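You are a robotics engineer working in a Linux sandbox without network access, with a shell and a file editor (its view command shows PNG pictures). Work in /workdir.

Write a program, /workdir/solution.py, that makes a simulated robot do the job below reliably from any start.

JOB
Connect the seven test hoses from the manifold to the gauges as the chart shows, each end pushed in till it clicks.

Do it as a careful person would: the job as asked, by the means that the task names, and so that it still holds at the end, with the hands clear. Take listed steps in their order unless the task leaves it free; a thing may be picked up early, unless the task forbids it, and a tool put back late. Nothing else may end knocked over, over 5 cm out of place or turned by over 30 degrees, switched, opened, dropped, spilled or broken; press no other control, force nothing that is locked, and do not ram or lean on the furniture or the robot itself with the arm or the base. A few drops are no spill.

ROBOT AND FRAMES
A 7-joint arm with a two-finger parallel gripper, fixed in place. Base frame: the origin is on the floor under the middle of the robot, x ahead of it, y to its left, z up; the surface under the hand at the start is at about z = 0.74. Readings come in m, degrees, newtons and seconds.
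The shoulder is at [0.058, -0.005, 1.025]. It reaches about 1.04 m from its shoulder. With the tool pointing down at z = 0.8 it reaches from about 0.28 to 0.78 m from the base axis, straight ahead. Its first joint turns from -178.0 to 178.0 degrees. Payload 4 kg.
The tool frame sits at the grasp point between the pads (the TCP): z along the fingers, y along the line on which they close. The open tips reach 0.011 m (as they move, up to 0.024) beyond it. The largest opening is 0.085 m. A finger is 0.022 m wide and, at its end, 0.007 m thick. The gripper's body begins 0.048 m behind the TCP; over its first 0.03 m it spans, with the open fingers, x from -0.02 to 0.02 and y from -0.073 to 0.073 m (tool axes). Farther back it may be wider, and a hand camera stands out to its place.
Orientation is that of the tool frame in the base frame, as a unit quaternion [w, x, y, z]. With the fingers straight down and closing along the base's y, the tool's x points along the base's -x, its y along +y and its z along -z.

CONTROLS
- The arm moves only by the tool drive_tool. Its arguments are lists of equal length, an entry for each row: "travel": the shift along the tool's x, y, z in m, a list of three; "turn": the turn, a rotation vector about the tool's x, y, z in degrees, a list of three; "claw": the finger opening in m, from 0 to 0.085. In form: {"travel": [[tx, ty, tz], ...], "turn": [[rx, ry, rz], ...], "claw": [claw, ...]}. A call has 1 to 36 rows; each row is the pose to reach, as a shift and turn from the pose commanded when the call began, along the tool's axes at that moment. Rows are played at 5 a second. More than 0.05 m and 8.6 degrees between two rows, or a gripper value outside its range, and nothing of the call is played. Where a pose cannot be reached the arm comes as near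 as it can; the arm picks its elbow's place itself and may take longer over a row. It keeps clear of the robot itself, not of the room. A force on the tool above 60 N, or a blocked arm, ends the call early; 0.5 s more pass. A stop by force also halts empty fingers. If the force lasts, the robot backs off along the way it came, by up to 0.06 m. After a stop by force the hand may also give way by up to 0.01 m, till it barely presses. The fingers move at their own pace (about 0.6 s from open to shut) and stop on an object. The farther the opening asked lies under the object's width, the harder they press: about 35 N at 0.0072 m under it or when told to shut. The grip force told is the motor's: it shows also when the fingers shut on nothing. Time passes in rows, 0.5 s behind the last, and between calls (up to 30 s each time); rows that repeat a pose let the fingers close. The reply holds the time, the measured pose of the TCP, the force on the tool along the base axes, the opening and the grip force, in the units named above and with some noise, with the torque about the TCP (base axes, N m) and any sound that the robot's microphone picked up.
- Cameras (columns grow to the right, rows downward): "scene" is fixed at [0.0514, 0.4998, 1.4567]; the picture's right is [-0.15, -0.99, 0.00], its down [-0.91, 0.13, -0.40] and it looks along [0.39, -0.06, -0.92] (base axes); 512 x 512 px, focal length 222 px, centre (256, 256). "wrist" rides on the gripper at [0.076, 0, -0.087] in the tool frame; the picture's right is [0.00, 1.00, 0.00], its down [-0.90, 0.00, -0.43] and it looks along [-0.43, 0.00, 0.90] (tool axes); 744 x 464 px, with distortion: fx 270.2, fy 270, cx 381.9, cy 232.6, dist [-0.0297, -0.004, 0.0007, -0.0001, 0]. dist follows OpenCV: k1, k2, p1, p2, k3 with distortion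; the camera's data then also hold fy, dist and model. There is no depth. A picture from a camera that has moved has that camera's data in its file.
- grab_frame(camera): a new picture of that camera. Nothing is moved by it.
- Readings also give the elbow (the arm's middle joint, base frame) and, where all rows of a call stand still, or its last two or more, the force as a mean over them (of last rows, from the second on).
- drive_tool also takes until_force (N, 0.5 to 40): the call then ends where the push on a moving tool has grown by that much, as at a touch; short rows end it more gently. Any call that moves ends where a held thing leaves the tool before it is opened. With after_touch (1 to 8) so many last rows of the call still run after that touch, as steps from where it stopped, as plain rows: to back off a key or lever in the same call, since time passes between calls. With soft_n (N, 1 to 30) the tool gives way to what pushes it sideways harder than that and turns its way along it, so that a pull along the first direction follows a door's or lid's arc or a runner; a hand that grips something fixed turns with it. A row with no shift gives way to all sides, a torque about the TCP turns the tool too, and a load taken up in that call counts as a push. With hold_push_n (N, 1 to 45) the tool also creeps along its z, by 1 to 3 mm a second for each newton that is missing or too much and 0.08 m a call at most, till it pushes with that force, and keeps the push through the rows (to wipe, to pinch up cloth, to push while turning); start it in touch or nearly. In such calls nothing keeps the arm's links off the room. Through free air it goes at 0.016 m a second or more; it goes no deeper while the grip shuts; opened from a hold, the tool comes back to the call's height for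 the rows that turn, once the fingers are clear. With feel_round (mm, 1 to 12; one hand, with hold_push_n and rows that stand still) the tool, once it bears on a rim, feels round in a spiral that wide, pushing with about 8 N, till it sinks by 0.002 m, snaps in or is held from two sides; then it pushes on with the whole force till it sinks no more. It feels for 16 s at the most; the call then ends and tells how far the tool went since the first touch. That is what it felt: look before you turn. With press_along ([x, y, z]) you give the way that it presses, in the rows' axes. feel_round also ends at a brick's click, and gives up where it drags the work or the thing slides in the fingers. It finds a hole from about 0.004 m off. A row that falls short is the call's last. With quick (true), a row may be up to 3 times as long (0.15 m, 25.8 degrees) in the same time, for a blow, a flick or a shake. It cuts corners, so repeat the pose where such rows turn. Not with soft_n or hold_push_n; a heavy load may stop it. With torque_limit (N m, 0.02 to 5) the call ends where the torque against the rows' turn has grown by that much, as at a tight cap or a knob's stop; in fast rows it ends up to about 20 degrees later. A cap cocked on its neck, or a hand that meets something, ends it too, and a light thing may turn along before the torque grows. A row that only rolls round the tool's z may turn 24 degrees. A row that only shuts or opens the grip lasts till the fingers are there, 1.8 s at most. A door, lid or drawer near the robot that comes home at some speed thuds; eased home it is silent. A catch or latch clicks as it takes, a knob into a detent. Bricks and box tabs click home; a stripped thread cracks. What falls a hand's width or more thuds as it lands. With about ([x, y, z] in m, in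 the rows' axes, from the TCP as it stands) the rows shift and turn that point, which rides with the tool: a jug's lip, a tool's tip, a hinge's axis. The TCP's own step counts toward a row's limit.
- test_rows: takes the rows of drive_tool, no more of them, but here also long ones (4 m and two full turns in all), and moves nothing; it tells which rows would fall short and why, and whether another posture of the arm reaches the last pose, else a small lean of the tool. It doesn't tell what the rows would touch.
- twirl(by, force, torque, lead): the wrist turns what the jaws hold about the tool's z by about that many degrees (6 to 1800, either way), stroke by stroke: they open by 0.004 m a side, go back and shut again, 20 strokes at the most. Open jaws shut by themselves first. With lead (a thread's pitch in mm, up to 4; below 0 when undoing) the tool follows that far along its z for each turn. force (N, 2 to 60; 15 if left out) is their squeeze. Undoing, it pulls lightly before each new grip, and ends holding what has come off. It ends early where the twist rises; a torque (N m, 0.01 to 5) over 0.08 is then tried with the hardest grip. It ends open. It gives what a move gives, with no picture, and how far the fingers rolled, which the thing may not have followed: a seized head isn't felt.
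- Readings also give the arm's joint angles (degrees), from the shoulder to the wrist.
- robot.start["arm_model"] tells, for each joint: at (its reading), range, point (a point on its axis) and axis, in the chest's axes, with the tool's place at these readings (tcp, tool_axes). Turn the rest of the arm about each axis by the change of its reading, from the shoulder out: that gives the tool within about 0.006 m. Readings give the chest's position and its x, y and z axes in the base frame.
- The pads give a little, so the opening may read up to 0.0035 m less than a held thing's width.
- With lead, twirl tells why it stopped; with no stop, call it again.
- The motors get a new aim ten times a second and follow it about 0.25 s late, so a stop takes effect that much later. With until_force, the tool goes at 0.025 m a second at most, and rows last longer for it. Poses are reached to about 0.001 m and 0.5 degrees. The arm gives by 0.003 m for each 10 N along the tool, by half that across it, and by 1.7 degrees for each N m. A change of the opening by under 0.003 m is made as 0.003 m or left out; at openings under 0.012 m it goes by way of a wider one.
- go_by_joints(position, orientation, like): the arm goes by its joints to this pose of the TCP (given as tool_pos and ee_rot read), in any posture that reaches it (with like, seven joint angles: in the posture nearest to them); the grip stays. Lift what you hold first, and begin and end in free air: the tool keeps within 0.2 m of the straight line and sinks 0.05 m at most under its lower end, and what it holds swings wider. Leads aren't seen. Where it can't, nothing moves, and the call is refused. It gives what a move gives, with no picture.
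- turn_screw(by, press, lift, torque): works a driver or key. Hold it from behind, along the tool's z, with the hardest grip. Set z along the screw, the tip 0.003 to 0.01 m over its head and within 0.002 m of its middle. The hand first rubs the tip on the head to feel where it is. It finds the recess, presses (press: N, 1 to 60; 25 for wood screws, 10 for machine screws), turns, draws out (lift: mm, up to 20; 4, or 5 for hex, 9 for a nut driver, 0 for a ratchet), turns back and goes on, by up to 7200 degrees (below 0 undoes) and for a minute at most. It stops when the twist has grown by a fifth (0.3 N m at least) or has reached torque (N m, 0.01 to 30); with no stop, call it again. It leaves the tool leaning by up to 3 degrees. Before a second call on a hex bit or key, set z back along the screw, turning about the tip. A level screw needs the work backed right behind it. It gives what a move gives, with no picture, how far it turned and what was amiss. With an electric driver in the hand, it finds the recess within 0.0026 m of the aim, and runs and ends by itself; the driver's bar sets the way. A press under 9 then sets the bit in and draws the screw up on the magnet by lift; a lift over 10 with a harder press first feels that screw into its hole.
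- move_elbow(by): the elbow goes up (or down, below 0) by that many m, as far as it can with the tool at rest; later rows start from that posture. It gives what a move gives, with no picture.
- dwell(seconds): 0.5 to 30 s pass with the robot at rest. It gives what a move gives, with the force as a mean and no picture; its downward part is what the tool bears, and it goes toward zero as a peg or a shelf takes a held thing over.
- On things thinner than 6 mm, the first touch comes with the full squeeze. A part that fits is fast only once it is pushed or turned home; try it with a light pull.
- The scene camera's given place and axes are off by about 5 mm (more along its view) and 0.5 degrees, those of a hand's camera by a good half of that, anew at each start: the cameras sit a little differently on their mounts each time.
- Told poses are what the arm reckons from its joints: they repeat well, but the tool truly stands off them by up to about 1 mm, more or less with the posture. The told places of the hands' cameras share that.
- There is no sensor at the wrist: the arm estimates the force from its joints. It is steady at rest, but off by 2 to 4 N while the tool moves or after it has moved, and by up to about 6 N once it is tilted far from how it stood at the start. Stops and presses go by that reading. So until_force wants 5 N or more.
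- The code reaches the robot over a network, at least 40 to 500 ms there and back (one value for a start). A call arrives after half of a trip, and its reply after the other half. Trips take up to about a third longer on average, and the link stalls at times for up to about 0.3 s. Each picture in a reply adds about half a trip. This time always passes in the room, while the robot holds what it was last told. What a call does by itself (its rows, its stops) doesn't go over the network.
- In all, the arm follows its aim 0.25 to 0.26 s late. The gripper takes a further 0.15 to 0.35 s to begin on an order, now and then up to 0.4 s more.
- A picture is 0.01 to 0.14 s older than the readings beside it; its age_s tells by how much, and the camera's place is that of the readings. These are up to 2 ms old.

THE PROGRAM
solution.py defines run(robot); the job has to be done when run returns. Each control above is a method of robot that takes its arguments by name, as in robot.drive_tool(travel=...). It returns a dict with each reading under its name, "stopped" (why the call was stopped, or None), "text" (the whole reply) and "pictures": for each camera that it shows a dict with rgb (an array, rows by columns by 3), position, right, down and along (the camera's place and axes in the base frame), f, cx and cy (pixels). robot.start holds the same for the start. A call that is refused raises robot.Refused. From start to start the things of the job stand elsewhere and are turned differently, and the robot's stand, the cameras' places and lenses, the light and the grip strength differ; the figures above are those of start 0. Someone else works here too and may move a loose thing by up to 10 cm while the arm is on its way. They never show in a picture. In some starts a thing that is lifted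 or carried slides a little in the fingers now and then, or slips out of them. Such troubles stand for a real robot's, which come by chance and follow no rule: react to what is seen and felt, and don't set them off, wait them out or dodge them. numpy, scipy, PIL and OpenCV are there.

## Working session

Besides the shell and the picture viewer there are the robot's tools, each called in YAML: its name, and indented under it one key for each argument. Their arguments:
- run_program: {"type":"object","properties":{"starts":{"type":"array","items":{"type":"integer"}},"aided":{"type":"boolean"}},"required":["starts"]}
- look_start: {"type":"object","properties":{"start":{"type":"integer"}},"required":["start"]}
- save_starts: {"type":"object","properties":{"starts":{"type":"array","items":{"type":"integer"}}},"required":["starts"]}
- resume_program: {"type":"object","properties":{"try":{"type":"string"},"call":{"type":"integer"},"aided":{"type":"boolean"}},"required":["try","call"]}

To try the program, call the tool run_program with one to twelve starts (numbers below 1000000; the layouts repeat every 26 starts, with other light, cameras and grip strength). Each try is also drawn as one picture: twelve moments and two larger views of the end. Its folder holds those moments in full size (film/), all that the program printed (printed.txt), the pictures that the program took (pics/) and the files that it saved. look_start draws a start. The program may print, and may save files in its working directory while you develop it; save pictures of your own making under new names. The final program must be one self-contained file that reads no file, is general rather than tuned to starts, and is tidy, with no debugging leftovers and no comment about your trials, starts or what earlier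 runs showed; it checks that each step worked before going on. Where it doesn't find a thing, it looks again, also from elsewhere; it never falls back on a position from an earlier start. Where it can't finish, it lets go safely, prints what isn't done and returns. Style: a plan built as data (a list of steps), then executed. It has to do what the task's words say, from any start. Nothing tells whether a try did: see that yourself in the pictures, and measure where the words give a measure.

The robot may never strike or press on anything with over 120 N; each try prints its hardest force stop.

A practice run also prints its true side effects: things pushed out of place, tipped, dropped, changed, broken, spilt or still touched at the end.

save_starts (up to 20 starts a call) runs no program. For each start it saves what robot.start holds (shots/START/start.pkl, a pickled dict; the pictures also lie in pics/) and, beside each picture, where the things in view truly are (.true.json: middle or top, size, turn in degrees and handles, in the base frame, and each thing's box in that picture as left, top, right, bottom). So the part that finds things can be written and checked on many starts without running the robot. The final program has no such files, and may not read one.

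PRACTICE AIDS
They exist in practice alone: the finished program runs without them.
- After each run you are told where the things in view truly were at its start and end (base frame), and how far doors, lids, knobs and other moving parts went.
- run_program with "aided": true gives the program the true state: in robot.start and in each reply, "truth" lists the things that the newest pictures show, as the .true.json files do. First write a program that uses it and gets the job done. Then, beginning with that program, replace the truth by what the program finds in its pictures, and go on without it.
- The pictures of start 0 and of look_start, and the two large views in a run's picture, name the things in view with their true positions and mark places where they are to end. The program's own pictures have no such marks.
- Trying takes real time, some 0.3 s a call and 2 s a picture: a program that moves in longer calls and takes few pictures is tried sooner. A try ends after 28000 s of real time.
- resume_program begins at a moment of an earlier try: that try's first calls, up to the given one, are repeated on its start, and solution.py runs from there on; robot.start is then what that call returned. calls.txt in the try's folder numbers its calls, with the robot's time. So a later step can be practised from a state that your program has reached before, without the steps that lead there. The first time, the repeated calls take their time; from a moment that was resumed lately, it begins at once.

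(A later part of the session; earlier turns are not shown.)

run_program:
  starts: [0,1,3,4,7,9,10,12,13,16,18,19]
  aided: true

```text
start 0: the program ran to its end; ended at 329 s after 143 calls; force stops 0; side effects: none; picture: runs/031_start0/film.png
truly, at the start (base frame, m): red test hose middle [0.469, 0.242, 0.743]; red hose plug middle [0.378, 0.301, 0.747], turned 126.0 degrees; red hose plug middle [0.406, 0.33, 0.747], turned 141.0 degrees; blue test hose middle [0.013, 0.634, 0.743]; blue hose plug middle [0.079, 0.549, 0.747], turned 139.0 degrees; blue hose plug middle [0.106, 0.58, 0.747], turned 147.0 degrees; yellow test hose middle [0.691, 0.388, 0.743]; yellow hose plug middle [0.593, 0.433, 0.747], turned 148.0 degrees; yellow hose plug middle [0.616, 0.466, 0.747], turned 145.0 degrees; green test hose middle [0.14, 0.784, 0.744]; green hose plug middle [0.229, 0.724, 0.748], turned -22.0 degrees; green hose plug middle [0.248, 0.761, 0.747], turned 175.0 degrees; white test hose middle [0.533, 0.184, 0.745]; white hose plug middle [0.432, 0.217, 0.747], turned 90.0 degrees; white hose plug middle [0.448, 0.25, 0.748], turned -27.0 degrees; orange test hose middle [0.155, 0.73, 0.745]
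truly, at the end (base frame, m): red test hose middle [0.474, 0.247, 0.743]; red hose plug middle [0.379, 0.3, 0.747], turned 150.0 degrees; red hose plug middle [0.406, 0.33, 0.747], turned 150.0 degrees; blue test hose middle [0.028, 0.564, 0.743]; blue hose plug middle [0.131, 0.533, 0.747], turned -118.0 degrees; blue hose plug middle [0.135, 0.595, 0.747], turned -127.0 degrees; yellow test hose middle [0.668, 0.368, 0.743]; yellow hose plug middle [0.589, 0.435, 0.747], turned 103.0 degrees; yellow hose plug middle [0.615, 0.466, 0.747], turned 119.0 degrees; green test hose middle [0.137, 0.783, 0.744]; green hose plug middle [0.221, 0.721, 0.748], turned -18.0 degrees; green hose plug middle [0.248, 0.761, 0.747], turned 177.0 degrees; white test hose middle [0.544, 0.189, 0.745]; white hose plug middle [0.452, 0.23, 0.747], turned 54.0 degrees; white hose plug middle [0.455, 0.254, 0.748], turned -24.0 degrees; orange test hose middle [0.138, 0.721, 0.745]
seated 0 t 328.7 calls 143

start 1: the program ran to its end; ended at 342 s after 172 calls; force stops 0; side effects: none; picture: runs/031_start1/film.png
truly, at the start (base frame, m): red test hose middle [0.438, 0.192, 0.743]; red hose plug middle [0.341, 0.226, 0.747], turned 163.0 degrees; red hose plug middle [0.379, 0.238, 0.747], turned 51.0 degrees; blue test hose middle [0.067, 0.56, 0.743]; blue hose plug middle [0.15, 0.492, 0.747], turned 152.0 degrees; blue hose plug middle [0.169, 0.527, 0.747], turned 160.0 degrees; yellow test hose middle [0.714, 0.259, 0.743]; yellow hose plug middle [0.64, 0.338, 0.747], turned 126.0 degrees; yellow hose plug middle [0.674, 0.359, 0.747], turned 122.0 degrees; green test hose middle [0.14, 0.733, 0.743]; green hose plug middle [0.237, 0.684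, 0.747], turned 167.0 degrees; green hose plug middle [0.248, 0.722, 0.747], turned 162.0 degrees; white test hose middle [0.49, 0.072, 0.743]; white hose plug middle [0.41, 0.144, 0.747], turned 131.0 degrees; white hose plug middle [0.442, 0.168, 0.747], turned 117.0 degrees; orange test hose middle [0.041, 0.682, 0.743]
truly, at the end (base frame, m): red test hose middle [0.438, 0.192, 0.743]; red hose plug middle [0.341, 0.226, 0.747], turned 163.0 degrees; red hose plug middle [0.379, 0.238, 0.747], turned 51.0 degrees; blue test hose middle [0.067, 0.559, 0.743]; blue hose plug middle [0.153, 0.493, 0.747], turned 159.0 degrees; blue hose plug middle [0.169, 0.528, 0.747], turned 159.0 degrees; yellow test hose middle [0.704, 0.253, 0.743]; yellow hose plug middle [0.644, 0.338, 0.747], turned 95.0 degrees; yellow hose plug middle [0.674, 0.359, 0.747], turned 110.0 degrees; green test hose middle [0.138, 0.72, 0.743]; green hose plug middle [0.237, 0.68, 0.747], turned -173.0 degrees; green hose plug middle [0.248, 0.722, 0.747], turned -176.0 degrees; white test hose middle [0.49, 0.071, 0.743]; white hose plug middle [0.41, 0.143, 0.747], turned 133.0 degrees; white hose plug middle [0.442, 0.168, 0.747], turned 103.0 degrees; orange test hose middle [0.083, 0.589, 0.747]
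seated 0 t 342.3 calls 172

start 3: the program ran to its end; ended at 335 s after 173 calls; force stops 0; side effects: none; picture: runs/031_start3/film.png
truly, at the start (base frame, m): red test hose middle [0.553, 0.101, 0.743]; red hose plug middle [0.467, 0.167, 0.747], turned 128.0 degrees; red hose plug middle [0.497, 0.194, 0.747], turned 122.0 degrees; blue test hose middle [0.079, 0.504, 0.743]; blue hose plug middle [0.129, 0.408, 0.747], turned 129.0 degrees; blue hose plug middle [0.16, 0.433, 0.747], turned 137.0 degrees; yellow test hose middle [0.696, 0.218, 0.746]; yellow hose plug middle [0.643, 0.309, 0.747], turned 87.0 degrees; yellow hose plug middle [0.676, 0.326, 0.747], turned 146.0 degrees; green test hose middle [0.233, 0.695, 0.743]; green hose plug middle [0.314, 0.623, 0.747], turned 153.0 degrees; green hose plug middle [0.335, 0.658, 0.747], turned 148.0 degrees; white test hose middle [0.471, 0.069, 0.743]; white hose plug middle [0.377, 0.12, 0.747], turned 147.0 degrees; white hose plug middle [0.402, 0.151, 0.747], turned 137.0 degrees; orange test hose middle [0.168, 0.588, 0.743]
truly, at the end (base frame, m): red test hose middle [0.552, 0.1, 0.743]; red hose plug middle [0.497, 0.194, 0.747], turned 124.0 degrees; blue test hose middle [0.079, 0.504, 0.743]; blue hose plug middle [0.129, 0.408, 0.747], turned 129.0 degrees; blue hose plug middle [0.16, 0.433, 0.747], turned 137.0 degrees; yellow test hose middle [0.696, 0.219, 0.745]; yellow hose plug middle [0.64, 0.31, 0.747], turned 141.0 degrees; yellow hose plug middle [0.676, 0.326, 0.747], turned 156.0 degrees; green test hose middle [0.223, 0.686, 0.744]; green hose plug middle [0.307, 0.623, 0.748], turned 158.0 degrees; green hose plug middle [0.332, 0.659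, 0.747], turned 158.0 degrees; white test hose middle [0.473, 0.07, 0.743]; white hose plug middle [0.378, 0.121, 0.747], turned 146.0 degrees; white hose plug middle [0.402, 0.151, 0.747], turned 141.0 degrees; orange test hose middle [0.156, 0.637, 0.744]; orange hose plug middle [0.252, 0.606, 0.748], turned -12.0 degrees
seated 0 t 334.7 calls 173

start 4: the program ran to its end; ended at 345 s after 143 calls; force stops 0; side effects: none; picture: runs/031_start4/film.png
truly, at the start (base frame, m): red test hose middle [0.538, 0.251, 0.747]; red hose plug middle [0.47, 0.324, 0.747], turned 39.0 degrees; red hose plug middle [0.498, 0.353, 0.747], turned 119.0 degrees; blue test hose middle [0.007, 0.619, 0.743]; blue hose plug middle [0.05, 0.52, 0.747], turned 125.0 degrees; blue hose plug middle [0.083, 0.543, 0.747], turned -171.0 degrees; yellow test hose middle [0.724, 0.342, 0.743]; yellow hose plug middle [0.618, 0.363, 0.747], turned 162.0 degrees; yellow hose plug middle [0.633, 0.4, 0.747], turned 158.0 degrees; green test hose middle [0.214, 0.754, 0.743]; green hose plug middle [0.276, 0.665, 0.747], turned 139.0 degrees; green hose plug middle [0.304, 0.694, 0.747], turned 134.0 degrees; white test hose middle [0.529, 0.121, 0.743]; white hose plug middle [0.422, 0.132, 0.747], turned 168.0 degrees; white hose plug middle [0.433, 0.171, 0.747], turned 162.0 degrees; orange test hose middle [0.119, 0.528, 0.743]
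truly, at the end (base frame, m): red test hose middle [0.538, 0.251, 0.747]; red hose plug middle [0.47, 0.324, 0.747], turned 39.0 degrees; red hose plug middle [0.498, 0.353, 0.747], turned 119.0 degrees; blue test hose middle [0.087, 0.557, 0.749]; blue hose plug middle [0.183, 0.596, 0.748], turned 35.0 degrees; blue hose plug middle [0.119, 0.458, 0.748], turned -82.0 degrees; yellow test hose middle [0.693, 0.305, 0.743]; yellow hose plug middle [0.611, 0.366, 0.747], turned 94.0 degrees; yellow hose plug middle [0.633, 0.4, 0.747], turned 115.0 degrees; green test hose middle [0.193, 0.711, 0.743]; green hose plug middle [0.285, 0.657, 0.748], turned 161.0 degrees; green hose plug middle [0.301, 0.694, 0.747], turned 164.0 degrees; white test hose middle [0.529, 0.121, 0.743]; white hose plug middle [0.422, 0.132, 0.747], turned 168.0 degrees; white hose plug middle [0.433, 0.171, 0.747], turned 162.0 degrees; orange test hose middle [0.12, 0.529, 0.743]
seated 0 t 345.0 calls 143

start 7: the program ran to its end; ended at 298 s after 154 calls; force stops 0; side effects: none; picture: runs/031_start7/film.png
truly, at the start (base frame, m): red test hose middle [0.599, 0.1, 0.743]; red hose plug middle [0.556, 0.2, 0.747], turned 107.0 degrees; blue test hose middle [0.084, 0.594, 0.743]; blue hose plug middle [0.093, 0.486, 0.747], turned 111.0 degrees; blue hose plug middle [0.131, 0.498, 0.747], turned 115.0 degrees; yellow test hose middle [0.777, 0.313, 0.743]; yellow hose plug middle [0.67, 0.323, 0.747], turned 167.0 degrees; green test hose middle [0.24, 0.778, 0.743]; green hose plug middle [0.26, 0.671, 0.747], turned 115.0 degrees; green hose plug middle [0.297, 0.686, 0.747], turned 110.0 degrees; white test hose middle [0.549, 0.049, 0.743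]; white hose plug middle [0.451, 0.094, 0.747], turned 151.0 degrees; white hose plug middle [0.474, 0.126, 0.747], turned 141.0 degrees; orange test hose middle [0.101, 0.672, 0.745]; orange hose plug middle [0.145, 0.574, 0.748], turned -55.0 degrees; orange hose plug middle [0.179, 0.597, 0.747], turned 59.0 degrees
truly, at the end (base frame, m): red test hose middle [0.6, 0.1, 0.743]; red hose plug middle [0.526, 0.179, 0.747], turned 112.0 degrees; red hose plug middle [0.556, 0.2, 0.747], turned 58.0 degrees; blue test hose middle [0.086, 0.593, 0.743]; yellow test hose middle [0.777, 0.313, 0.743]; yellow hose plug middle [0.67, 0.323, 0.747], turned 167.0 degrees; green test hose middle [0.183, 0.698, 0.743]; green hose plug middle [0.271, 0.647, 0.747], turned -132.0 degrees; green hose plug middle [0.296, 0.685, 0.747], turned 177.0 degrees; white test hose middle [0.549, 0.049, 0.743]; white hose plug middle [0.451, 0.094, 0.747], turned 150.0 degrees; white hose plug middle [0.474, 0.126, 0.747], turned 144.0 degrees; orange test hose middle [0.095, 0.627, 0.745]; orange hose plug middle [0.183, 0.551, 0.748], turned -30.0 degrees; orange hose plug middle [0.188, 0.596, 0.747], turned 53.0 degrees; black test hose middle [0.585, 0.207, 0.743]
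seated 0 t 297.9 calls 154

start 9: the program ran to its end; ended at 282 s after 135 calls; force stops 0; side effects: none; picture: runs/031_start9/film.png
truly, at the start (base frame, m): red test hose middle [0.453, 0.135, 0.743]; red hose plug middle [0.347, 0.155, 0.747], turned 150.0 degrees; red hose plug middle [0.361, 0.192, 0.747], turned 146.0 degrees; blue test hose middle [0.17, 0.541, 0.743]; blue hose plug middle [0.255, 0.474, 0.747], turned 152.0 degrees; blue hose plug middle [0.273, 0.509, 0.747], turned 160.0 degrees; yellow test hose middle [0.739, 0.24, 0.743]; yellow hose plug middle [0.631, 0.249, 0.747], turned 168.0 degrees; yellow hose plug middle [0.642, 0.288, 0.747], turned 164.0 degrees; green test hose middle [0.168, 0.702, 0.743]; green hose plug middle [0.208, 0.601, 0.747], turned 126.0 degrees; green hose plug middle [0.241, 0.623, 0.747], turned 121.0 degrees; white test hose middle [0.486, -0.026, 0.743]; white hose plug middle [0.44, 0.071, 0.747], turned 80.0 degrees; white hose plug middle [0.478, 0.081, 0.748], turned 105.0 degrees; orange test hose middle [0.059, 0.559, 0.743]
truly, at the end (base frame, m): red test hose middle [0.453, 0.135, 0.743]; blue test hose middle [0.17, 0.541, 0.743]; blue hose plug middle [0.255, 0.474, 0.747], turned 152.0 degrees; blue hose plug middle [0.273, 0.509, 0.747], turned 160.0 degrees; yellow test hose middle [0.711, 0.192, 0.743]; green test hose middle [0.135, 0.644, 0.743]; green hose plug middle [0.223, 0.587, 0.747], turned -179.0 degrees; green hose plug middle [0.243, 0.621, 0.747], turned 167.0 degrees; white test hose middle [0.478, -0.02, 0.743]; white hose plug middle [0.439, 0.085, 0.747], turned 83.0 degrees; white hose plug middle [0.478, 0.082, 0.748], turned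 106.0 degrees; orange test hose middle [0.058, 0.56, 0.743]; orange hose plug middle [0.125, 0.476, 0.747], turned 144.0 degrees; orange hose plug middle [0.152, 0.505, 0.747], turned 150.0 degrees; black test hose middle [0.514, 0.102, 0.745]; black hose plug middle [0.479, 0.2, 0.747], turned 101.0 degrees
seated 0 t 281.5 calls 135

start 10: the program ran to its end; ended at 322 s after 153 calls; force stops 0; side effects: none; picture: runs/031_start10/film.png
truly, at the start (base frame, m): red test hose middle [0.423, 0.172, 0.743]; red hose plug middle [0.315, 0.171, 0.747], turned 160.0 degrees; red hose plug middle [0.321, 0.211, 0.747], turned 153.0 degrees; blue test hose middle [0.067, 0.478, 0.743]; blue hose plug middle [0.139, 0.398, 0.747], turned 141.0 degrees; blue hose plug middle [0.163, 0.43, 0.747], turned 148.0 degrees; yellow test hose middle [0.693, 0.279, 0.743]; yellow hose plug middle [0.588, 0.302, 0.747], turned 160.0 degrees; yellow hose plug middle [0.603, 0.339, 0.747], turned 157.0 degrees; green test hose middle [0.203, 0.776, 0.743]; green hose plug middle [0.258, 0.683, 0.747], turned 135.0 degrees; green hose plug middle [0.288, 0.71, 0.747], turned 130.0 degrees; white test hose middle [0.517, 0.116, 0.745]; white hose plug middle [0.424, 0.171, 0.748], turned -42.0 degrees; white hose plug middle [0.456, 0.206, 0.748], turned -46.0 degrees; orange test hose middle [0.035, 0.56, 0.743]
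truly, at the end (base frame, m): red test hose middle [0.423, 0.172, 0.743]; red hose plug middle [0.315, 0.171, 0.747], turned 148.0 degrees; red hose plug middle [0.321, 0.211, 0.747], turned 159.0 degrees; blue test hose middle [0.068, 0.478, 0.743]; blue hose plug middle [0.142, 0.4, 0.747], turned 143.0 degrees; blue hose plug middle [0.163, 0.43, 0.747], turned 149.0 degrees; yellow test hose middle [0.652, 0.259, 0.743]; yellow hose plug middle [0.56, 0.312, 0.747], turned 142.0 degrees; yellow hose plug middle [0.586, 0.348, 0.747], turned 135.0 degrees; green test hose middle [0.203, 0.776, 0.743]; green hose plug middle [0.258, 0.683, 0.747], turned 135.0 degrees; green hose plug middle [0.288, 0.71, 0.747], turned 130.0 degrees; white test hose middle [0.528, 0.144, 0.744]; white hose plug middle [0.417, 0.163, 0.748], turned -27.0 degrees; white hose plug middle [0.453, 0.227, 0.747], turned 140.0 degrees; orange test hose middle [0.029, 0.566, 0.743]
seated 0 t 322.2 calls 153

start 12: the program ran to its end; ended at 336 s after 147 calls; force stops 0; side effects: none; picture: runs/031_start12/film.png
truly, at the start (base frame, m): red test hose middle [0.687, 0.182, 0.743]; red hose plug middle [0.604, 0.252, 0.747], turned 126.0 degrees; red hose plug middle [0.635, 0.277, 0.747], turned 120.0 degrees; blue test hose middle [0.331, 0.595, 0.743]; blue hose plug middle [0.415, 0.532, 0.747], turned 162.0 degrees; blue hose plug middle [0.429, 0.552, 0.747], turned 156.0 degrees; yellow test hose middle [0.687, 0.312, 0.749]; yellow hose plug middle [0.602, 0.382, 0.747], turned 78.0 degrees; green test hose middle [0.341, 0.737, 0.745]; green hose plug middle [0.399, 0.654, 0.748], turned -65.0 degrees; green hose plug middle [0.425, 0.671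, 0.747], turned -13.0 degrees; white test hose middle [0.582, 0.092, 0.743]; white hose plug middle [0.511, 0.172, 0.747], turned 123.0 degrees; white hose plug middle [0.545, 0.193, 0.747], turned 116.0 degrees; orange test hose middle [0.237, 0.662, 0.744]; orange hose plug middle [0.318, 0.588, 0.748], turned -34.0 degrees
truly, at the end (base frame, m): red test hose middle [0.686, 0.182, 0.743]; red hose plug middle [0.604, 0.252, 0.747], turned 126.0 degrees; red hose plug middle [0.635, 0.277, 0.747], turned 57.0 degrees; blue test hose middle [0.331, 0.594, 0.743]; blue hose plug middle [0.415, 0.53, 0.747], turned 145.0 degrees; blue hose plug middle [0.429, 0.552, 0.747], turned 146.0 degrees; yellow test hose middle [0.661, 0.277, 0.758]; yellow hose plug middle [0.592, 0.34, 0.747], turned -177.0 degrees; yellow hose plug middle [0.558, 0.304, 0.792], turned 150.0 degrees; green test hose middle [0.182, 0.652, 0.746]; green hose plug middle [0.3, 0.667, 0.747], turned -4.0 degrees; green hose plug middle [0.259, 0.565, 0.747], turned -128.0 degrees; white test hose middle [0.582, 0.092, 0.743]; white hose plug middle [0.511, 0.172, 0.747], turned 123.0 degrees; white hose plug middle [0.545, 0.193, 0.747], turned 116.0 degrees; orange test hose middle [0.222, 0.631, 0.749]
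seated 0 t 335.9 calls 147

start 13: the program ran to its end; ended at 341 s after 173 calls; force stops 0; side effects: none; picture: runs/031_start13/film.png
truly, at the start (base frame, m): red test hose middle [0.572, 0.091, 0.743]; red hose plug middle [0.477, 0.142, 0.747], turned 137.0 degrees; red hose plug middle [0.503, 0.173, 0.747], turned 131.0 degrees; blue test hose middle [0.101, 0.501, 0.743]; blue hose plug middle [0.139, 0.4, 0.747], turned 122.0 degrees; blue hose plug middle [0.173, 0.421, 0.747], turned 130.0 degrees; yellow test hose middle [0.706, 0.177, 0.743]; yellow hose plug middle [0.637, 0.26, 0.747], turned 123.0 degrees; yellow hose plug middle [0.672, 0.28, 0.747], turned 119.0 degrees; green test hose middle [0.254, 0.714, 0.743]; green hose plug middle [0.265, 0.606, 0.747], turned 110.0 degrees; green hose plug middle [0.303, 0.618, 0.747], turned 105.0 degrees; white test hose middle [0.4, 0.101, 0.743]; white hose plug middle [0.338, 0.188, 0.747], turned 120.0 degrees; white hose plug middle [0.374, 0.205, 0.747], turned 111.0 degrees; orange test hose middle [0.13, 0.595, 0.743]
truly, at the end (base frame, m): red test hose middle [0.571, 0.09, 0.743]; red hose plug middle [0.476, 0.144, 0.747], turned 133.0 degrees; red hose plug middle [0.503, 0.173, 0.747], turned 131.0 degrees; blue test hose middle [0.099, 0.5, 0.743]; blue hose plug middle [0.137, 0.4, 0.747], turned 127.0 degrees; blue hose plug middle [0.173, 0.421, 0.747], turned 136.0 degrees; yellow test hose middle [0.698, 0.173, 0.743]; yellow hose plug middle [0.636, 0.26, 0.747], turned 106.0 degrees; yellow hose plug middle [0.671, 0.279, 0.747], turned 118.0 degrees; green test hose middle [0.2, 0.674, 0.743]; green hose plug middle [0.269, 0.599, 0.747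], turned -142.0 degrees; green hose plug middle [0.299, 0.62, 0.747], turned 152.0 degrees; white test hose middle [0.4, 0.101, 0.743]; white hose plug middle [0.338, 0.188, 0.747], turned 120.0 degrees; white hose plug middle [0.374, 0.205, 0.747], turned 111.0 degrees; orange test hose middle [0.114, 0.581, 0.743]
seated 0 t 341.0 calls 173

start 16: the program ran to its end; ended at 320 s after 174 calls; force stops 0; side effects: none; picture: runs/031_start16/film.png
truly, at the start (base frame, m): red test hose middle [0.167, -0.338, 0.743]; red hose plug middle [0.265, -0.292, 0.747], turned 12.0 degrees; red hose plug middle [0.275, -0.331, 0.747], turned -43.0 degrees; blue test hose middle [0.54, -0.028, 0.743]; blue hose plug middle [0.473, -0.112, 0.747], turned 63.0 degrees; blue hose plug middle [0.509, -0.131, 0.747], turned 70.0 degrees; yellow test hose middle [0.296, -0.673, 0.743]; yellow hose plug middle [0.372, -0.596, 0.747], turned 38.0 degrees; yellow hose plug middle [0.395, -0.629, 0.747], turned 34.0 degrees; green test hose middle [0.858, -0.243, 0.743]; green hose plug middle [0.751, -0.264, 0.747], turned 25.0 degrees; green hose plug middle [0.766, -0.301, 0.747], turned 20.0 degrees; white test hose middle [0.112, -0.448, 0.743]; white hose plug middle [0.193, -0.377, 0.747], turned 37.0 degrees; white hose plug middle [0.213, -0.411, 0.747], turned 28.0 degrees; orange test hose middle [0.685, -0.121, 0.743]
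truly, at the end (base frame, m): red test hose middle [0.224, -0.403, 0.745]; red hose plug middle [0.259, -0.301, 0.747], turned 74.0 degrees; red hose plug middle [0.289, -0.318, 0.747], turned 120.0 degrees; blue test hose middle [0.539, -0.028, 0.743]; blue hose plug middle [0.473, -0.112, 0.747], turned 62.0 degrees; blue hose plug middle [0.509, -0.131, 0.747], turned 13.0 degrees; green test hose middle [0.784, -0.183, 0.743]; green hose plug middle [0.711, -0.258, 0.747], turned 105.0 degrees; white test hose middle [0.221, -0.467, 0.744]; white hose plug middle [0.279, -0.375, 0.748], turned -127.0 degrees; white hose plug middle [0.293, -0.392, 0.747], turned 67.0 degrees; orange test hose middle [0.712, -0.115, 0.743]; orange hose plug middle [0.647, -0.195, 0.747], turned 102.0 degrees; orange hose plug middle [0.684, -0.225, 0.747], turned 63.0 degrees; black test hose middle [0.235, -0.534, 0.743]; black hose plug middle [0.317, -0.465, 0.747], turned 35.0 degrees
seated 0 t 319.9 calls 174

start 18: the program ran to its end; ended at 346 s after 148 calls; force stops 0; side effects: none; picture: runs/031_start18/film.png
truly, at the start (base frame, m): red test hose middle [0.689, 0.128, 0.745]; red hose plug middle [0.597, 0.184, 0.747], turned -150.0 degrees; red hose plug middle [0.62, 0.212, 0.747], turned -154.0 degrees; blue test hose middle [0.152, 0.566, 0.743]; blue hose plug middle [0.187, 0.465, 0.747], turned 120.0 degrees; blue hose plug middle [0.222, 0.485, 0.747], turned 128.0 degrees; yellow test hose middle [0.751, 0.258, 0.743]; yellow hose plug middle [0.677, 0.337, 0.747], turned 124.0 degrees; yellow hose plug middle [0.711, 0.358, 0.747], turned 124.0 degrees; green test hose middle [0.232, 0.752, 0.743]; green hose plug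 middle [0.27, 0.651, 0.747], turned 93.0 degrees; green hose plug middle [0.304, 0.671, 0.747], turned 120.0 degrees; white test hose middle [0.551, 0.063, 0.743]; white hose plug middle [0.483, 0.147, 0.747], turned 123.0 degrees; white hose plug middle [0.518, 0.166, 0.747], turned 115.0 degrees; orange test hose middle [0.258, 0.618, 0.743]
truly, at the end (base frame, m): red test hose middle [0.687, 0.126, 0.745]; red hose plug middle [0.597, 0.181, 0.747], turned -169.0 degrees; red hose plug middle [0.62, 0.212, 0.747], turned -162.0 degrees; blue test hose middle [0.142, 0.54, 0.743]; blue hose plug middle [0.193, 0.446, 0.747], turned 130.0 degrees; blue hose plug middle [0.238, 0.482, 0.748], turned 140.0 degrees; yellow test hose middle [0.734, 0.235, 0.746]; green test hose middle [0.232, 0.752, 0.743]; green hose plug middle [0.27, 0.651, 0.747], turned 93.0 degrees; green hose plug middle [0.304, 0.671, 0.747], turned 120.0 degrees; white test hose middle [0.541, 0.096, 0.743]; white hose plug middle [0.465, 0.177, 0.747], turned 132.0 degrees; white hose plug middle [0.511, 0.197, 0.747], turned 120.0 degrees; orange test hose middle [0.258, 0.618, 0.743]; orange hose plug middle [0.35, 0.569, 0.747], turned 155.0 degrees; orange hose plug middle [0.368, 0.605, 0.747], turned 169.0 degrees
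seated 0 t 345.9 calls 148

start 19: the program ran to its end; ended at 396 s after 174 calls; force stops 0; side effects: none; picture: runs/031_start19/film.png
truly, at the start (base frame, m): red test hose middle [0.595, 0.228, 0.743]; red hose plug middle [0.496, 0.272, 0.747], turned 142.0 degrees; red hose plug middle [0.519, 0.305, 0.747], turned 136.0 degrees; blue test hose middle [-0.038, 0.623, 0.743]; blue hose plug middle [0.057, 0.573, 0.747], turned 165.0 degrees; blue hose plug middle [0.069, 0.611, 0.747], turned -146.0 degrees; yellow test hose middle [0.719, 0.424, 0.743]; yellow hose plug middle [0.627, 0.48, 0.747], turned 142.0 degrees; yellow hose plug middle [0.653, 0.51, 0.747], turned 138.0 degrees; green test hose middle [0.184, 0.763, 0.743]; green hose plug middle [0.273, 0.701, 0.747], turned 159.0 degrees; green hose plug middle [0.289, 0.738, 0.748], turned 156.0 degrees; white test hose middle [0.477, 0.177, 0.743]; white hose plug middle [0.391, 0.241, 0.747], turned 138.0 degrees; white hose plug middle [0.42, 0.269, 0.747], turned 129.0 degrees; orange test hose middle [0.09, 0.733, 0.743]
truly, at the end (base frame, m): red test hose middle [0.596, 0.228, 0.744]; red hose plug middle [0.498, 0.271, 0.747], turned 140.0 degrees; red hose plug middle [0.519, 0.305, 0.747], turned 133.0 degrees; blue hose plug middle [0.057, 0.572, 0.747], turned -114.0 degrees; yellow test hose middle [0.696, 0.396, 0.746]; yellow hose plug middle [0.632, 0.474, 0.748], turned -71.0 degrees; yellow hose plug middle [0.657, 0.502, 0.747], turned 179.0 degrees; green test hose middle [0.089, 0.665, 0.745]; green hose plug middle [0.163, 0.611, 0.748], turned -171.0 degrees; green hose plug middle [0.21, 0.665, 0.747], turned -129.0 degrees; white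 test hose middle [0.475, 0.176, 0.743]; white hose plug middle [0.39, 0.241, 0.747], turned 142.0 degrees; white hose plug middle [0.42, 0.269, 0.747], turned 126.0 degrees; orange test hose middle [0.116, 0.7, 0.743]; orange hose plug middle [0.193, 0.627, 0.747], turned 88.0 degrees; orange hose plug middle [0.234, 0.695, 0.747], turned 167.0 degrees
seated 0 t 396.0 calls 174
```

```bash
cd /workdir; for d in 0.0032 0.0045 None 0.0025; do echo "== $d"; grep -h "^EXP.* d $d " runs/031_start*/log.txt | sed -E 's/^EXP //; s/ d [0-9.None]+//; s/pick [^|]*\|[^|]*\| //; s/ guess.*//; s/fit \[ */fit[/; s/ +/ /g; s/ yaw.*//; s/ \| / /g' | cut -c1-215; done
```

```text
== 0.0032
ora t0 10 med o15.7 g9 F1 piv o14.7 g8 F4 p2 o14.7 g8 F4 p3 o14.7 g8 F7 shut o14.7 g35 F1 fit[-4.4 -0.2 19.1] pitch 41.1
blu t0 0 air o17.2 g35 F-0 (-6,0,21|90) med o17.2 g9 F-0 (-6,-0,21|90) piv o17.2 g9 F-2 (-3,0,14|109) p2 o17.2 g9 F-1 (-3,1,14|108) p3 o17.2 g9 F2 (-3,0,14|107) shut o17.2 g34 F-4 (-2,0,14|107) fit[-5.7 0.4 17.8] pi
yel t0 0 air o17.2 g35 F-0 (-5,0,21|90) med o17.2 g10 F0 (-5,0,20|90) piv o14.7 g3 F1 (-4,1,16|99) p2 o14.7 g4 F1 (-4,1,16|99) p3 o14.7 g3 F3 (-4,1,16|98) shut o14.7 g35 F1 (-4,0,17|98) fit[-4.7 0.8 18.1] pitch 38.9
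ora t0 10 air o15.6 g36 F0 (-7,1,23|90) med o15.6 g9 F0 (-8,1,22|90) piv o14.9 g8 F5 (-5,0,19|102) p2 o14.9 g8 F5 (-5,0,19|99) p3 o14.9 g8 F6 (-5,0,18|95) shut o14.9 g36 F1 (-4,-0,18|95) fit[-4.9 0.5 20.8] pitch 38.
gre t0 0 air o15.9 g30 F0 (-5,1,22|90) med o15.9 g10 F0 (-6,1,22|90) piv o14.9 g8 F2 (-4,1,19|106) p2 o14.9 g7 F4 (-4,1,19|104) p3 o14.9 g8 F5 (-3,1,19|103) shut o14.9 g30 F-1 (-3,0,19|103) fit[-4.5 0. 19.1] pitch 5
gre t0 0 air o17.3 g30 F-1 (-6,0,21|90) med o17.3 g8 F-1 (-6,0,21|90) piv o17.3 g8 F2 (-5,0,22|100) p2 o17.3 g7 F4 (-5,0,22|97) p3 o17.3 g8 F5 (-5,0,22|90) shut o17.3 g30 F-0 (-5,1,22|90) fit[-5.2 0.3 20.1] pitch 34
blu t0 10 air o16.0 g38 F-0 (-6,-0,23|90) med o16.0 g10 F-1 (-6,-0,23|90) piv o14.8 g8 F3 (-5,-0,21|99) p2 o14.8 g7 F4 (-5,0,21|96) p3 o14.8 g8 F4 (-5,0,20|93) shut o14.8 g38 F0 (-5,0,21|92) fit[-5.3 0. 20.6] pitch 
ora t0 10 med o16.0 g9 F-2 piv o14.8 g8 F3 p2 o14.8 g8 F4 p3 o14.8 g8 F5 shut o14.8 g38 F-2 fit[-5.7 -0.5 19.7] pitch 37.3
gre t0 0 air o15.1 g38 F-0 (-6,-0,23|90) med o15.1 g10 F-1 (-5,-0,23|90) piv o14.8 g10 F-2 (-4,-0,19|107) p2 o14.8 g9 F-2 (-4,-0,18|106) p3 o14.8 g10 F-1 (-4,-0,18|103) shut o14.8 g37 F-2 (-3,-0,17|103) fit[-4.3 0.1
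whi t0 10 air o15.7 g38 F10 (-7,1,23|90) med o15.7 g10 F-1 (-6,1,24|90) piv o14.8 g8 F25 (-7,0,23|117) p2 o14.8 g8 F27 (-7,0,23|117) p3 o14.8 g8 F29 (-7,0,23|117) shut o14.8 g38 F-2 (-6,0,24|116) fit[-13.9 0.2 30.7]
red t0 0 air o17.3 g31 F-1 (-5,-0,21|90) med o17.3 g8 F-1 (-5,-0,21|90) piv o14.9 g3 F-0 (-4,-0,17|102) p2 o14.9 g3 F1 (-3,-0,16|101) p3 o14.9 g2 F5 (-4,-0,17|101) shut o14.9 g31 F0 (-3,-0,16|101) fit[-4.8 0.1 17.8]
blu t0 10 air o16.1 g31 F-3 (-6,0,24|90) med o16.1 g8 F-3 (-6,0,23|90) piv o14.9 g6 F-1 (-4,0,20|99) p2 o14.9 g6 F-1 (-4,1,20|95) p3 o14.9 g6 F-0 (-3,1,19|93) shut o14.9 g31 F-5 (-4,1,20|93) fit[-4.3 0.8 20.1] pitch
red t0 0 air o17.2 g36 F1 (-5,-0,20|90) med o17.2 g12 F1 (-5,-0,20|90) piv o17.2 g12 F3 (-3,0,14|111) p2 o17.2 g12 F3 (-3,-0,13|110) p3 o17.2 g12 F6 (-3,-0,13|110) shut o17.2 g36 F1 (-3,-0,13|110) fit[-5.6 -0.3 15.9
gre t0 10 air o15.6 g36 F-0 (-5,0,22|90) med o15.6 g12 F-0 (-5,-1,23|90) piv o14.8 g12 F8 (-5,-0,21|104) p2 o14.8 g11 F9 (-5,-0,20|103) p3 o14.8 g12 F10 (-4,-0,20|100) shut o14.8 g36 F3 (-4,-0,20|100) fit[-5.1 -0.2 
ora t0 35 med o17.3 g15 F-1 piv o17.3 g14 F1 p2 o17.3 g15 F2 p3 o17.3 g15 F3 shut o17.3 g44 F-2 fit[-5.4 -0.7 20.1] pitch 40.7
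red t0 10 air o15.6 g43 F1 (-6,0,23|91) med o15.6 g14 F1 (-6,0,22|91) piv o15.0 g12 F7 (-6,0,20|104) p2 o15.0 g13 F8 (-6,-0,20|103) p3 o15.0 g12 F10 (-5,0,19|100) shut o15.0 g42 F-1 (-6,-0,20|99) fit[-5.9 -0.6 20.9]
yel t0 20 air o16.7 g42 F0 (-6,-0,22|90) med o16.7 g15 F0 (-7,0,22|90) piv o15.0 g8 F4 (-6,0,20|100) p2 o15.0 g8 F3 (-6,0,19|98) p3 o15.0 g9 F4 (-6,0,20|96) shut o15.0 g42 F0 (-5,-0,20|95) fit[-6.6 0.5 22.1] pitch 4
gre t0 10 air o15.6 g32 F-0 (-5,-1,22|90) med o15.6 g11 F-0 (-5,0,23|90) piv o14.9 g10 F2 (-5,-0,20|104) p2 o14.9 g9 F3 (-5,-0,20|104) p3 o14.9 g9 F4 (-4,0,20|102) shut o14.9 g32 F-1 (-5,1,20|102) fit[-4.9 0.1 20.7]
red t0 10 air o15.9 g32 F-0 (-7,-1,24|90) med o15.9 g11 F-1 (-7,-1,23|90) piv o14.9 g9 F3 (-6,-0,21|98) p2 o14.9 g9 F4 (-6,1,22|94) p3 o14.9 g9 F4 (-5,1,21|91) shut o14.9 g31 F-1 (-6,-0,21|91) fit[-6.1 0.5 21.8] pit
ora t0 0 air o17.0 g40 F0 (-6,1,20|90) med o17.0 g14 F-0 (-6,1,20|90) piv o17.0 g13 F3 (-4,0,13|111) p2 o17.0 g14 F3 (-4,0,13|109) p3 o17.0 g13 F6 (-4,0,13|109) shut o17.0 g40 F0 (-3,1,13|109) fit[-6.4 0.2 16.3] pit
== 0.0045
blu t0 20 air o17.3 g35 F-2 (-6,0,22|90) med o17.3 g15 F-2 (-6,1,22|90) piv o17.3 g15 F4 (-5,-0,21|98) p2 o17.3 g14 F4 (-6,-0,21|96) p3 o17.3 g15 F5 (-5,-0,21|95) shut o17.3 g35 F0 (-5,-0,20|94) fit[-4.7 0.1 19.8] p
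blu t0 10 air o15.5 g35 F-0 (-6,-0,23|90) med o15.5 g15 F-0 (-5,-0,22|90) piv o14.7 g14 F1 (-4,1,19|104) p2 o14.7 g14 F2 (-5,0,20|104) p3 o14.7 g14 F4 (-5,0,20|104) shut o14.7 g34 F-2 (-4,1,20|104) fit[-4.2 0.3 19.9
blu t0 20 air o17.3 g36 F1 (-5,0,22|90) med o17.3 g12 F1 (-5,0,22|90) piv o17.3 g12 F3 (-5,0,20|100) p2 o17.3 g12 F5 (-6,0,20|97) p3 o17.3 g12 F6 (-4,-0,20|92) shut o17.3 g36 F-0 (-4,-0,20|91) fit[-4.6 0.2 20.3] pit
yel t0 10 SETBACK the arm was stopped on its way
gre t0 10 air o15.6 g38 F-0 (-7,-1,22|90) med o15.6 g16 F-0 (-6,0,22|90) piv o14.8 g15 F3 (-5,0,19|104) p2 o14.8 g15 F4 (-6,0,19|104) p3 o14.8 g15 F6 (-6,1,19|104) shut o14.8 g38 F-1 (-5,0,19|103) fit[-5.2 -0.5 19. 
blu t0 20 air o17.1 g38 F-0 (-6,-0,21|90) med o17.1 g17 F-0 (-6,-0,21|90) piv o17.1 g16 F1 (-5,-0,20|98) p2 o17.1 g16 F3 (-6,-0,20|96) p3 o17.1 g16 F3 (-5,-0,20|92) shut o17.1 g38 F-1 (-5,0,20|91) fit[-5.3 0.1 20.9]
whi t0 10 air o16.1 g31 F-2 (-5,0,23|91) med o16.1 g14 F-3 (-5,0,23|91) piv o14.9 g12 F7 (-5,1,22|102) p2 o14.9 g11 F9 (-5,-0,22|101) p3 o14.9 g12 F9 (-5,-0,22|98) shut o14.9 g32 F0 (-4,0,21|97) fit[-5.3 0.2 20.8] p
whi t0 10 air o15.6 g35 F-1 (-5,0,23|90) med o15.6 g19 F-1 (-5,0,23|90) piv o14.8 g18 F6 (-6,0,21|104) p2 o14.8 g18 F7 (-6,-0,21|104) p3 o14.8 g18 F10 (-5,-0,21|102) shut o14.8 g36 F-0 (-5,0,20|101) fit[-6.4 -0.3 22
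gre t0 20 air o17.3 g43 F-0 (-6,-0,22|90) med o17.3 g22 F-0 (-6,-0,22|90) piv o17.3 g23 F3 (-6,0,21|101) p2 o17.3 g23 F5 (-6,-0,20|100) p3 o17.3 g22 F6 (-5,-0,21|99) shut o17.3 g43 F-2 (-6,-0,21|99) fit[-5.4 -0.4 20
ora t0 10 med o15.6 g22 F1 piv o15.0 g20 F9 p2 o15.0 g20 F11 p3 o15.0 g20 F13 shut o15.0 g42 F1 fit[-6.7 -0.2 20.9] pitch 42.3
ora t0 10 air o17.2 g32 F-2 (-6,0,20|88) med o17.2 g16 F-2 (-6,0,20|88) piv o17.2 g17 F3 (-4,-0,18|104) p2 o17.2 g17 F3 (-4,-0,18|102) p3 o17.2 g16 F6 (-4,-0,18|102) shut o17.2 g32 F-2 (-4,-0,17|102) fit[-4.3 0.5 18
whi t0 10 air o15.2 g40 F0 (-6,-0,23|90) med o15.2 g21 F-0 (-6,-0,23|90) piv o14.9 g20 F1 (-5,-1,19|106) p2 o14.9 g20 F2 (-5,0,20|104) p3 o14.9 g20 F3 (-5,-1,19|104) shut o14.9 g40 F-5 (-5,-0,19|104) fit[-5.5 0. 20.
== None
yel t0 10 air o15.7 g35 F-1 (-7,0,23|90) piv o14.7 g35 F8 (-7,1,23|104) p2 o14.7 g34 F9 (-7,0,23|104) p3 o14.7 g35 F11 (-7,0,23|104) shut o14.7 g34 F0 (-7,-0,22|104) fit[-7.9 0. 23.8] pitch 45.9
blu t0 10 SETBACK the hand was stopped or fell short
gre t0 35 air o16.8 g34 F-2 (-8,-0,21|90) piv o15.1 g35 F3 (-6,0,21|98) p2 o15.1 g34 F4 (-6,0,21|98) p3 o15.1 g35 F5 (-6,1,21|98) shut o15.1 g35 F-1 (-7,0,21|98) fit[-8.1 0.4 22.3] pitch 40.1
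ora t0 35 air o16.8 g35 F-2 (-6,-0,21|90) piv o15.1 g35 F4 (-5,0,21|100) p2 o15.1 g35 F6 (-5,1,21|100) p3 o15.1 g35 F7 (-5,1,21|101) shut o15.1 g35 F-1 (-5,0,20|100) fit[-6.2 0.2 21.3] pitch 42.3
yel t0 10 air o15.6 g36 F0 (-7,-0,24|90) piv o14.9 g36 F7 (-7,-0,21|107) p2 o14.9 g36 F8 (-7,-0,21|106) p3 o14.9 g36 F9 (-7,-0,20|105) shut o14.9 g35 F-1 (-6,-0,21|105) fit[-7.7 0.2 23.7] pitch 48.2
blu t0 10 air o16.1 g36 F2 (-7,0,23|90) piv o14.9 g35 F11 (-7,0,22|104) p2 o14.9 g36 F13 (-7,1,21|104) p3 o14.9 g36 F15 (-7,1,21|104) shut o14.9 g36 F-0 (-7,1,22|103) fit[-7.4 0.5 23.8] pitch 48.3
ora t0 35 air o17.5 g30 F-1 (-6,1,21|88) piv o17.3 g30 F6 (-6,1,22|99) p2 o17.3 g30 F7 (-6,1,22|98) p3 o17.3 g29 F8 (-6,1,23|96) shut o17.3 g30 F0 (-6,1,23|96) fit[-7.1 -0. 22.3] pitch 39.8
red t0 20 air o17.2 g38 F0 (-5,-0,21|90) piv o17.2 g38 F5 (-5,-0,22|101) p2 o17.2 g38 F6 (-5,-0,22|101) p3 o17.2 g38 F8 (-5,-0,21|100) shut o17.2 g37 F0 (-5,-0,22|100) fit[-5.4 -0.8 22.5] pitch 39.6
blu t0 35 air o17.2 g38 F-1 (-6,1,22|90) piv o17.2 g38 F5 (-6,-0,21|100) p2 o17.2 g38 F7 (-6,-0,21|100) p3 o17.2 g38 F10 (-6,-0,21|100) shut o17.2 g38 F-1 (-6,0,21|100) fit[-5.7 -0.2 21.2] pitch 43.9
red t0 20 air o17.1 g38 F-0 (-6,0,20|90) piv o17.1 g38 F3 (-5,0,20|101) p2 o17.1 g38 F5 (-5,0,20|100) p3 o17.1 g38 F7 (-5,-0,20|100) shut o17.1 g38 F-2 (-5,0,20|100) fit[-5. 0.1 19.8] pitch 40.1
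ora t0 35 air o17.1 g38 F-2 (-7,0,21|90) piv o17.1 g38 F2 (-6,-0,21|100) p2 o17.1 g37 F3 (-7,-0,21|100) p3 o17.1 g38 F5 (-6,-0,21|100) shut o17.1 g38 F-3 (-7,-1,21|100) fit[-6.5 0. 21.9] pitch 44.3
blu t0 0 air o17.3 g30 F-1 (-6,0,21|90) piv o17.3 g31 F4 (-4,0,15|118) p2 o17.3 g31 F4 (-4,0,14|115) p3 o17.3 g31 F4 (-4,0,15|114) shut o17.3 g31 F-5 (-5,1,14|114) fit[-6.5 0.5 17.1] pitch 47.5
gre t0 0 air o15.1 g36 F1 (-6,-0,23|90) piv o14.8 g36 F11 (-5,0,18|120) p2 o14.8 g36 F11 (-5,0,18|119) p3 o14.8 g35 F12 (-5,0,19|117) shut o14.8 g36 F3 (-4,-0,18|117) fit[-9. 0.2 21.8] pitch 49.0
ora t0 20 piv o14.8 g36 F11 p2 o14.8 g36 F12 p3 o14.8 g36 F12 shut o14.8 g36 F2 fit[-7.6 0.1 22.1] pitch 52.8
yel t0 10 air o15.6 g43 F0 (-8,0,23|90) piv o15.0 g42 F6 (-8,-0,22|105) p2 o15.0 g43 F7 (-7,0,22|105) p3 o15.0 g43 F9 (-8,0,22|104) shut o15.0 g42 F-0 (-7,1,22|104) fit[-8.4 -0.5 24. ] pitch 43.2
gre t0 10 air o17.3 g42 F-1 (-5,-0,19|93) piv o15.3 g43 F3 (-4,-0,17|112) p2 o15.3 g43 F5 (-5,0,17|112) p3 o15.3 g43 F6 (-5,0,17|112) shut o15.0 g43 F-3 (-4,0,18|112) fit[-7.4 -0.3 20.8] pitch 49.9
gre t0 0 air o17.3 g42 F2 (-8,-0,21|90) piv o17.3 g41 F10 (-7,-0,15|120) p2 o17.3 g42 F10 (-6,-0,15|119) p3 o17.3 g42 F11 (-6,-0,14|119) shut o17.3 g42 F1 (-6,-1,15|119) fit[-9.1 -0.2 20.2] pitch 47.5
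blu t0 35 air o16.3 g42 F2 (-7,-0,20|91) piv o15.0 g42 F10 (-6,-1,20|110) p2 o15.0 g41 F10 (-6,-1,20|109) p3 o15.0 g42 F11 (-6,-1,20|108) shut o15.0 g42 F0 (-7,-0,20|108) fit[-8.6 -0.1 23.4] pitch 42.5
gre t0 35 air o17.2 g32 F-1 (-7,-1,21|90) piv o17.2 g32 F3 (-6,0,20|100) p2 o17.2 g32 F3 (-6,0,20|100) p3 o17.2 g32 F5 (-6,-0,21|100) shut o17.2 g32 F-0 (-6,0,20|100) fit[-6.3 0.6 21.3] pitch 42.7
gre t0 20 air o17.0 g40 F1 (-6,0,22|90) piv o17.0 g40 F3 (-6,-1,21|100) p2 o17.0 g40 F4 (-6,-0,21|100) p3 o17.0 g40 F7 (-6,-0,21|99) shut o17.0 g41 F-1 (-6,1,21|98) fit[-6.6 -0.2 23.1] pitch 41.4
== 0.0025
whi t0 0 air o16.6 g35 F1 (-6,1,21|90) med o16.6 g9 F1 (-6,1,21|90) piv o14.7 g4 F1 (-4,-0,19|101) p2 o14.7 g4 F2 (-3,-0,18|98) p3 o14.7 g3 F6 (-3,-0,18|98) shut o0.0 g28 F1 (-13,12,42|90) fit[-6.9 0.2 16.8] pitch 3
whi t0 10 air o15.5 g35 F0 (-6,1,23|90) med o15.5 g9 F1 (-6,1,24|90) piv o14.7 g7 F2 (-4,1,19|104) p2 o14.7 g7 F3 (-4,0,18|102) p3 o14.7 g8 F4 (-3,1,19|99) shut o14.7 g35 F0 (-4,0,18|99) fit[-4.6 0.2 19.6] pitch 39.
whi t0 0 air o15.6 g36 F1 (-6,-0,23|89) med o15.6 g9 F1 (-6,-0,23|89) piv o14.9 g8 F-0 (-5,0,19|103) p2 o14.9 g7 F0 (-4,0,18|102) p3 o14.9 g7 F2 (-3,-0,18|98) shut o14.9 g36 F-3 (-3,-0,18|98) fit[-3.7 -0.4 19.3] pit
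ora t0 10 air o15.1 g30 F2 (-6,1,20|86) med o14.9 g8 F0 (-6,1,20|84) piv o14.9 g7 F1 (-2,1,17|83) p2 o14.9 g8 F1 (-2,1,17|82) p3 o14.9 g7 F3 (-2,1,16|80) shut o14.9 g30 F-0 (-1,1,16|80) fit[-3.4 0. 18.2] pitch 26.5
yel t0 35 air o17.2 g38 F0 (-6,-0,20|90) med o17.2 g10 F1 (-6,-0,21|90) piv o17.2 g11 F4 (-5,0,21|99) p2 o17.2 g11 F5 (-6,-0,20|96) p3 o17.2 g10 F5 (-6,-0,20|94) shut o17.2 g38 F0 (-6,-0,20|94) fit[-6. -0.3 19.8] pi
yel t0 10 air o15.7 g38 F-2 (-7,-0,23|90) med o15.7 g6 F-2 (-7,-0,24|90) piv o14.8 g6 F-3 (-4,-0,19|100) p2 o14.8 g6 F-2 (-4,-0,18|97) p3 o14.8 g6 F-0 (-4,-0,19|93) shut o14.8 g38 F-3 (-4,-0,19|93) fit[-4.2 0.6 18.5
yel t0 20 SETBACK the hand was stopped or fell short
yel t0 20 air o15.1 g36 F0 (-7,0,24|90) med o15.1 g9 F0 (-8,1,24|90) piv o14.8 g9 F4 (-7,-0,21|93) p2 o14.8 g9 F5 (-7,0,21|91) p3 o14.8 g9 F7 (-8,0,22|90) shut o14.8 g36 F2 (-8,1,22|90) fit[-6.9 0. 20.6] pitch 36.1
whi t0 0 air o15.6 g43 F0 (-8,-0,22|90) med o15.6 g9 F0 (-8,-0,22|90) piv o15.0 g8 F3 (-5,-0,16|104) p2 o15.0 g8 F5 (-5,0,17|103) p3 o15.0 g8 F5 (-5,0,16|100) shut o15.0 g43 F1 (-5,-0,16|100) fit[-5.6 -0.4 17.9] pit
blu t0 35 SETBACK the hand was stopped or fell short
whi t0 35 air o17.2 g32 F-1 (-5,-0,21|90) med o17.2 g8 F-1 (-6,0,21|90) piv o17.2 g8 F4 (-6,-0,21|96) p2 o17.2 g8 F4 (-5,-0,21|93) p3 o17.2 g8 F6 (-6,0,21|90) shut o17.2 g32 F-1 (-5,1,20|90) fit[-5.3 0.6 20. ] pitch
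yel t0 20 air o17.0 g40 F-1 (-5,-0,22|90) med o17.0 g10 F-1 (-5,-0,21|90) piv o17.0 g10 F-4 (-4,-0,21|99) p2 o17.0 g11 F-3 (-5,-0,22|97) p3 o17.0 g10 F-2 (-4,0,22|90) shut o17.0 g40 F-6 (-4,-0,21|90) fit[-3.9 -0.2 2
```

```bash
cd /workdir; cat dev/t_lean2.py; grep -h "^EXP.*SETBACK" runs/031_start*/log.txt; grep -E "^!" runs/031_start*/log.txt | cut -c1-300; grep -l "air o15.7 g38 F10" runs/031_start*/log.txt
```

```text
import sys; sys.path.insert(0,'/workdir/dev')
from common import *
rough=pickle.load(open('/workdir/rough.pkl','rb'))
class A: pass
for s in map(int,sys.argv[1:]):
    st=pickle.load(open(f'/workdir/shots/{s}/start.pkl','rb'))
    r=rough[s]; b=Bench(*r[:3]) if not hasattr(r[0],'__len__') else Bench(r[0][0],r[0][1],r[1])
    arm=A(); arm.joints=Kinematics(st); m=Mover.__new__(Mover); m.arm=arm; m.room=Room(b); m.random=np.random.default_rng(0)
    h=Plugger(m); h.held=Plug(np.array([-0.0043,0,0.0199]),np.array([np.sin(0.593),0,np.cos(0.593)]),1)
    az=np.arange(80,281,10); leans=heading(b.yaw+np.radians(az))
    print('start',s,'r %.2f'%np.hypot(*b.origin[:2]),'\n       ',' '.join('%4d'%((a+90+180)%360-180) for a in az))
    for c in ('white','black','yellow','orange','red','green','blue'):
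        h.colour=c
        for p in ENDS[c]:
            print('%-7s'%PORTS[p],' '.join('%4.1f'%v if v<30 else '   .' for v in h.lean_costs(p,leans)))
        for p in ENDS[c]: m.room.seated[p]=c
        m.room.hoses[c]=arch(*[m.room.ferrule(p) for p in ENDS[c]])
EXP blu t0 10 d None SETBACK the hand was stopped or fell short
EXP yel t0 10 d 0.0045 SETBACK the arm was stopped on its way
EXP yel t0 20 d 0.0025 SETBACK the hand was stopped or fell short
EXP blu t0 35 d 0.0025 SETBACK the hand was stopped or fell short
runs/031_start0/log.txt:!141 drive 325.2 2 q [80, 46, -13, 88, 24, 51, -121] (-160.9 -119.5 58.8) F [0.4, 0.5, 0.6] o 0.0 28.0 stopped in row 2: the held thing left the tool; the commanded pose is now the measured one  
runs/031_start12/log.txt:!145 go_by 333.2 0 q [22, 49, -1, 66, -10, 66, 117] (171.4 -3.8 114.3) F [-0.4, -1.5, -0.4] o 0.0 24.2 the held thing left the tool; the commanded pose is now the measured one  
runs/031_start18/log.txt:!99 drive 249.6 15 q [-4, 76, -22, 56, -41, 57, 117] (230.7 132.0 23.8) F [0.5, 0.97, 0.58] o 0.0173 7.0 stopped in row 15: the held thing left the tool; the commanded pose is now the measured one  
runs/031_start4/log.txt:!43 drive 133.4 2 q [93, 70, -19, 43, 29, 102, -164] (-278.1 -116.6 59.0) F [0.6, 0.5, -1.2] o 0.0 33.5 stopped in row 2: the held thing left the tool; the commanded pose is now the measured one  
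runs/031_start16/log.txt
```

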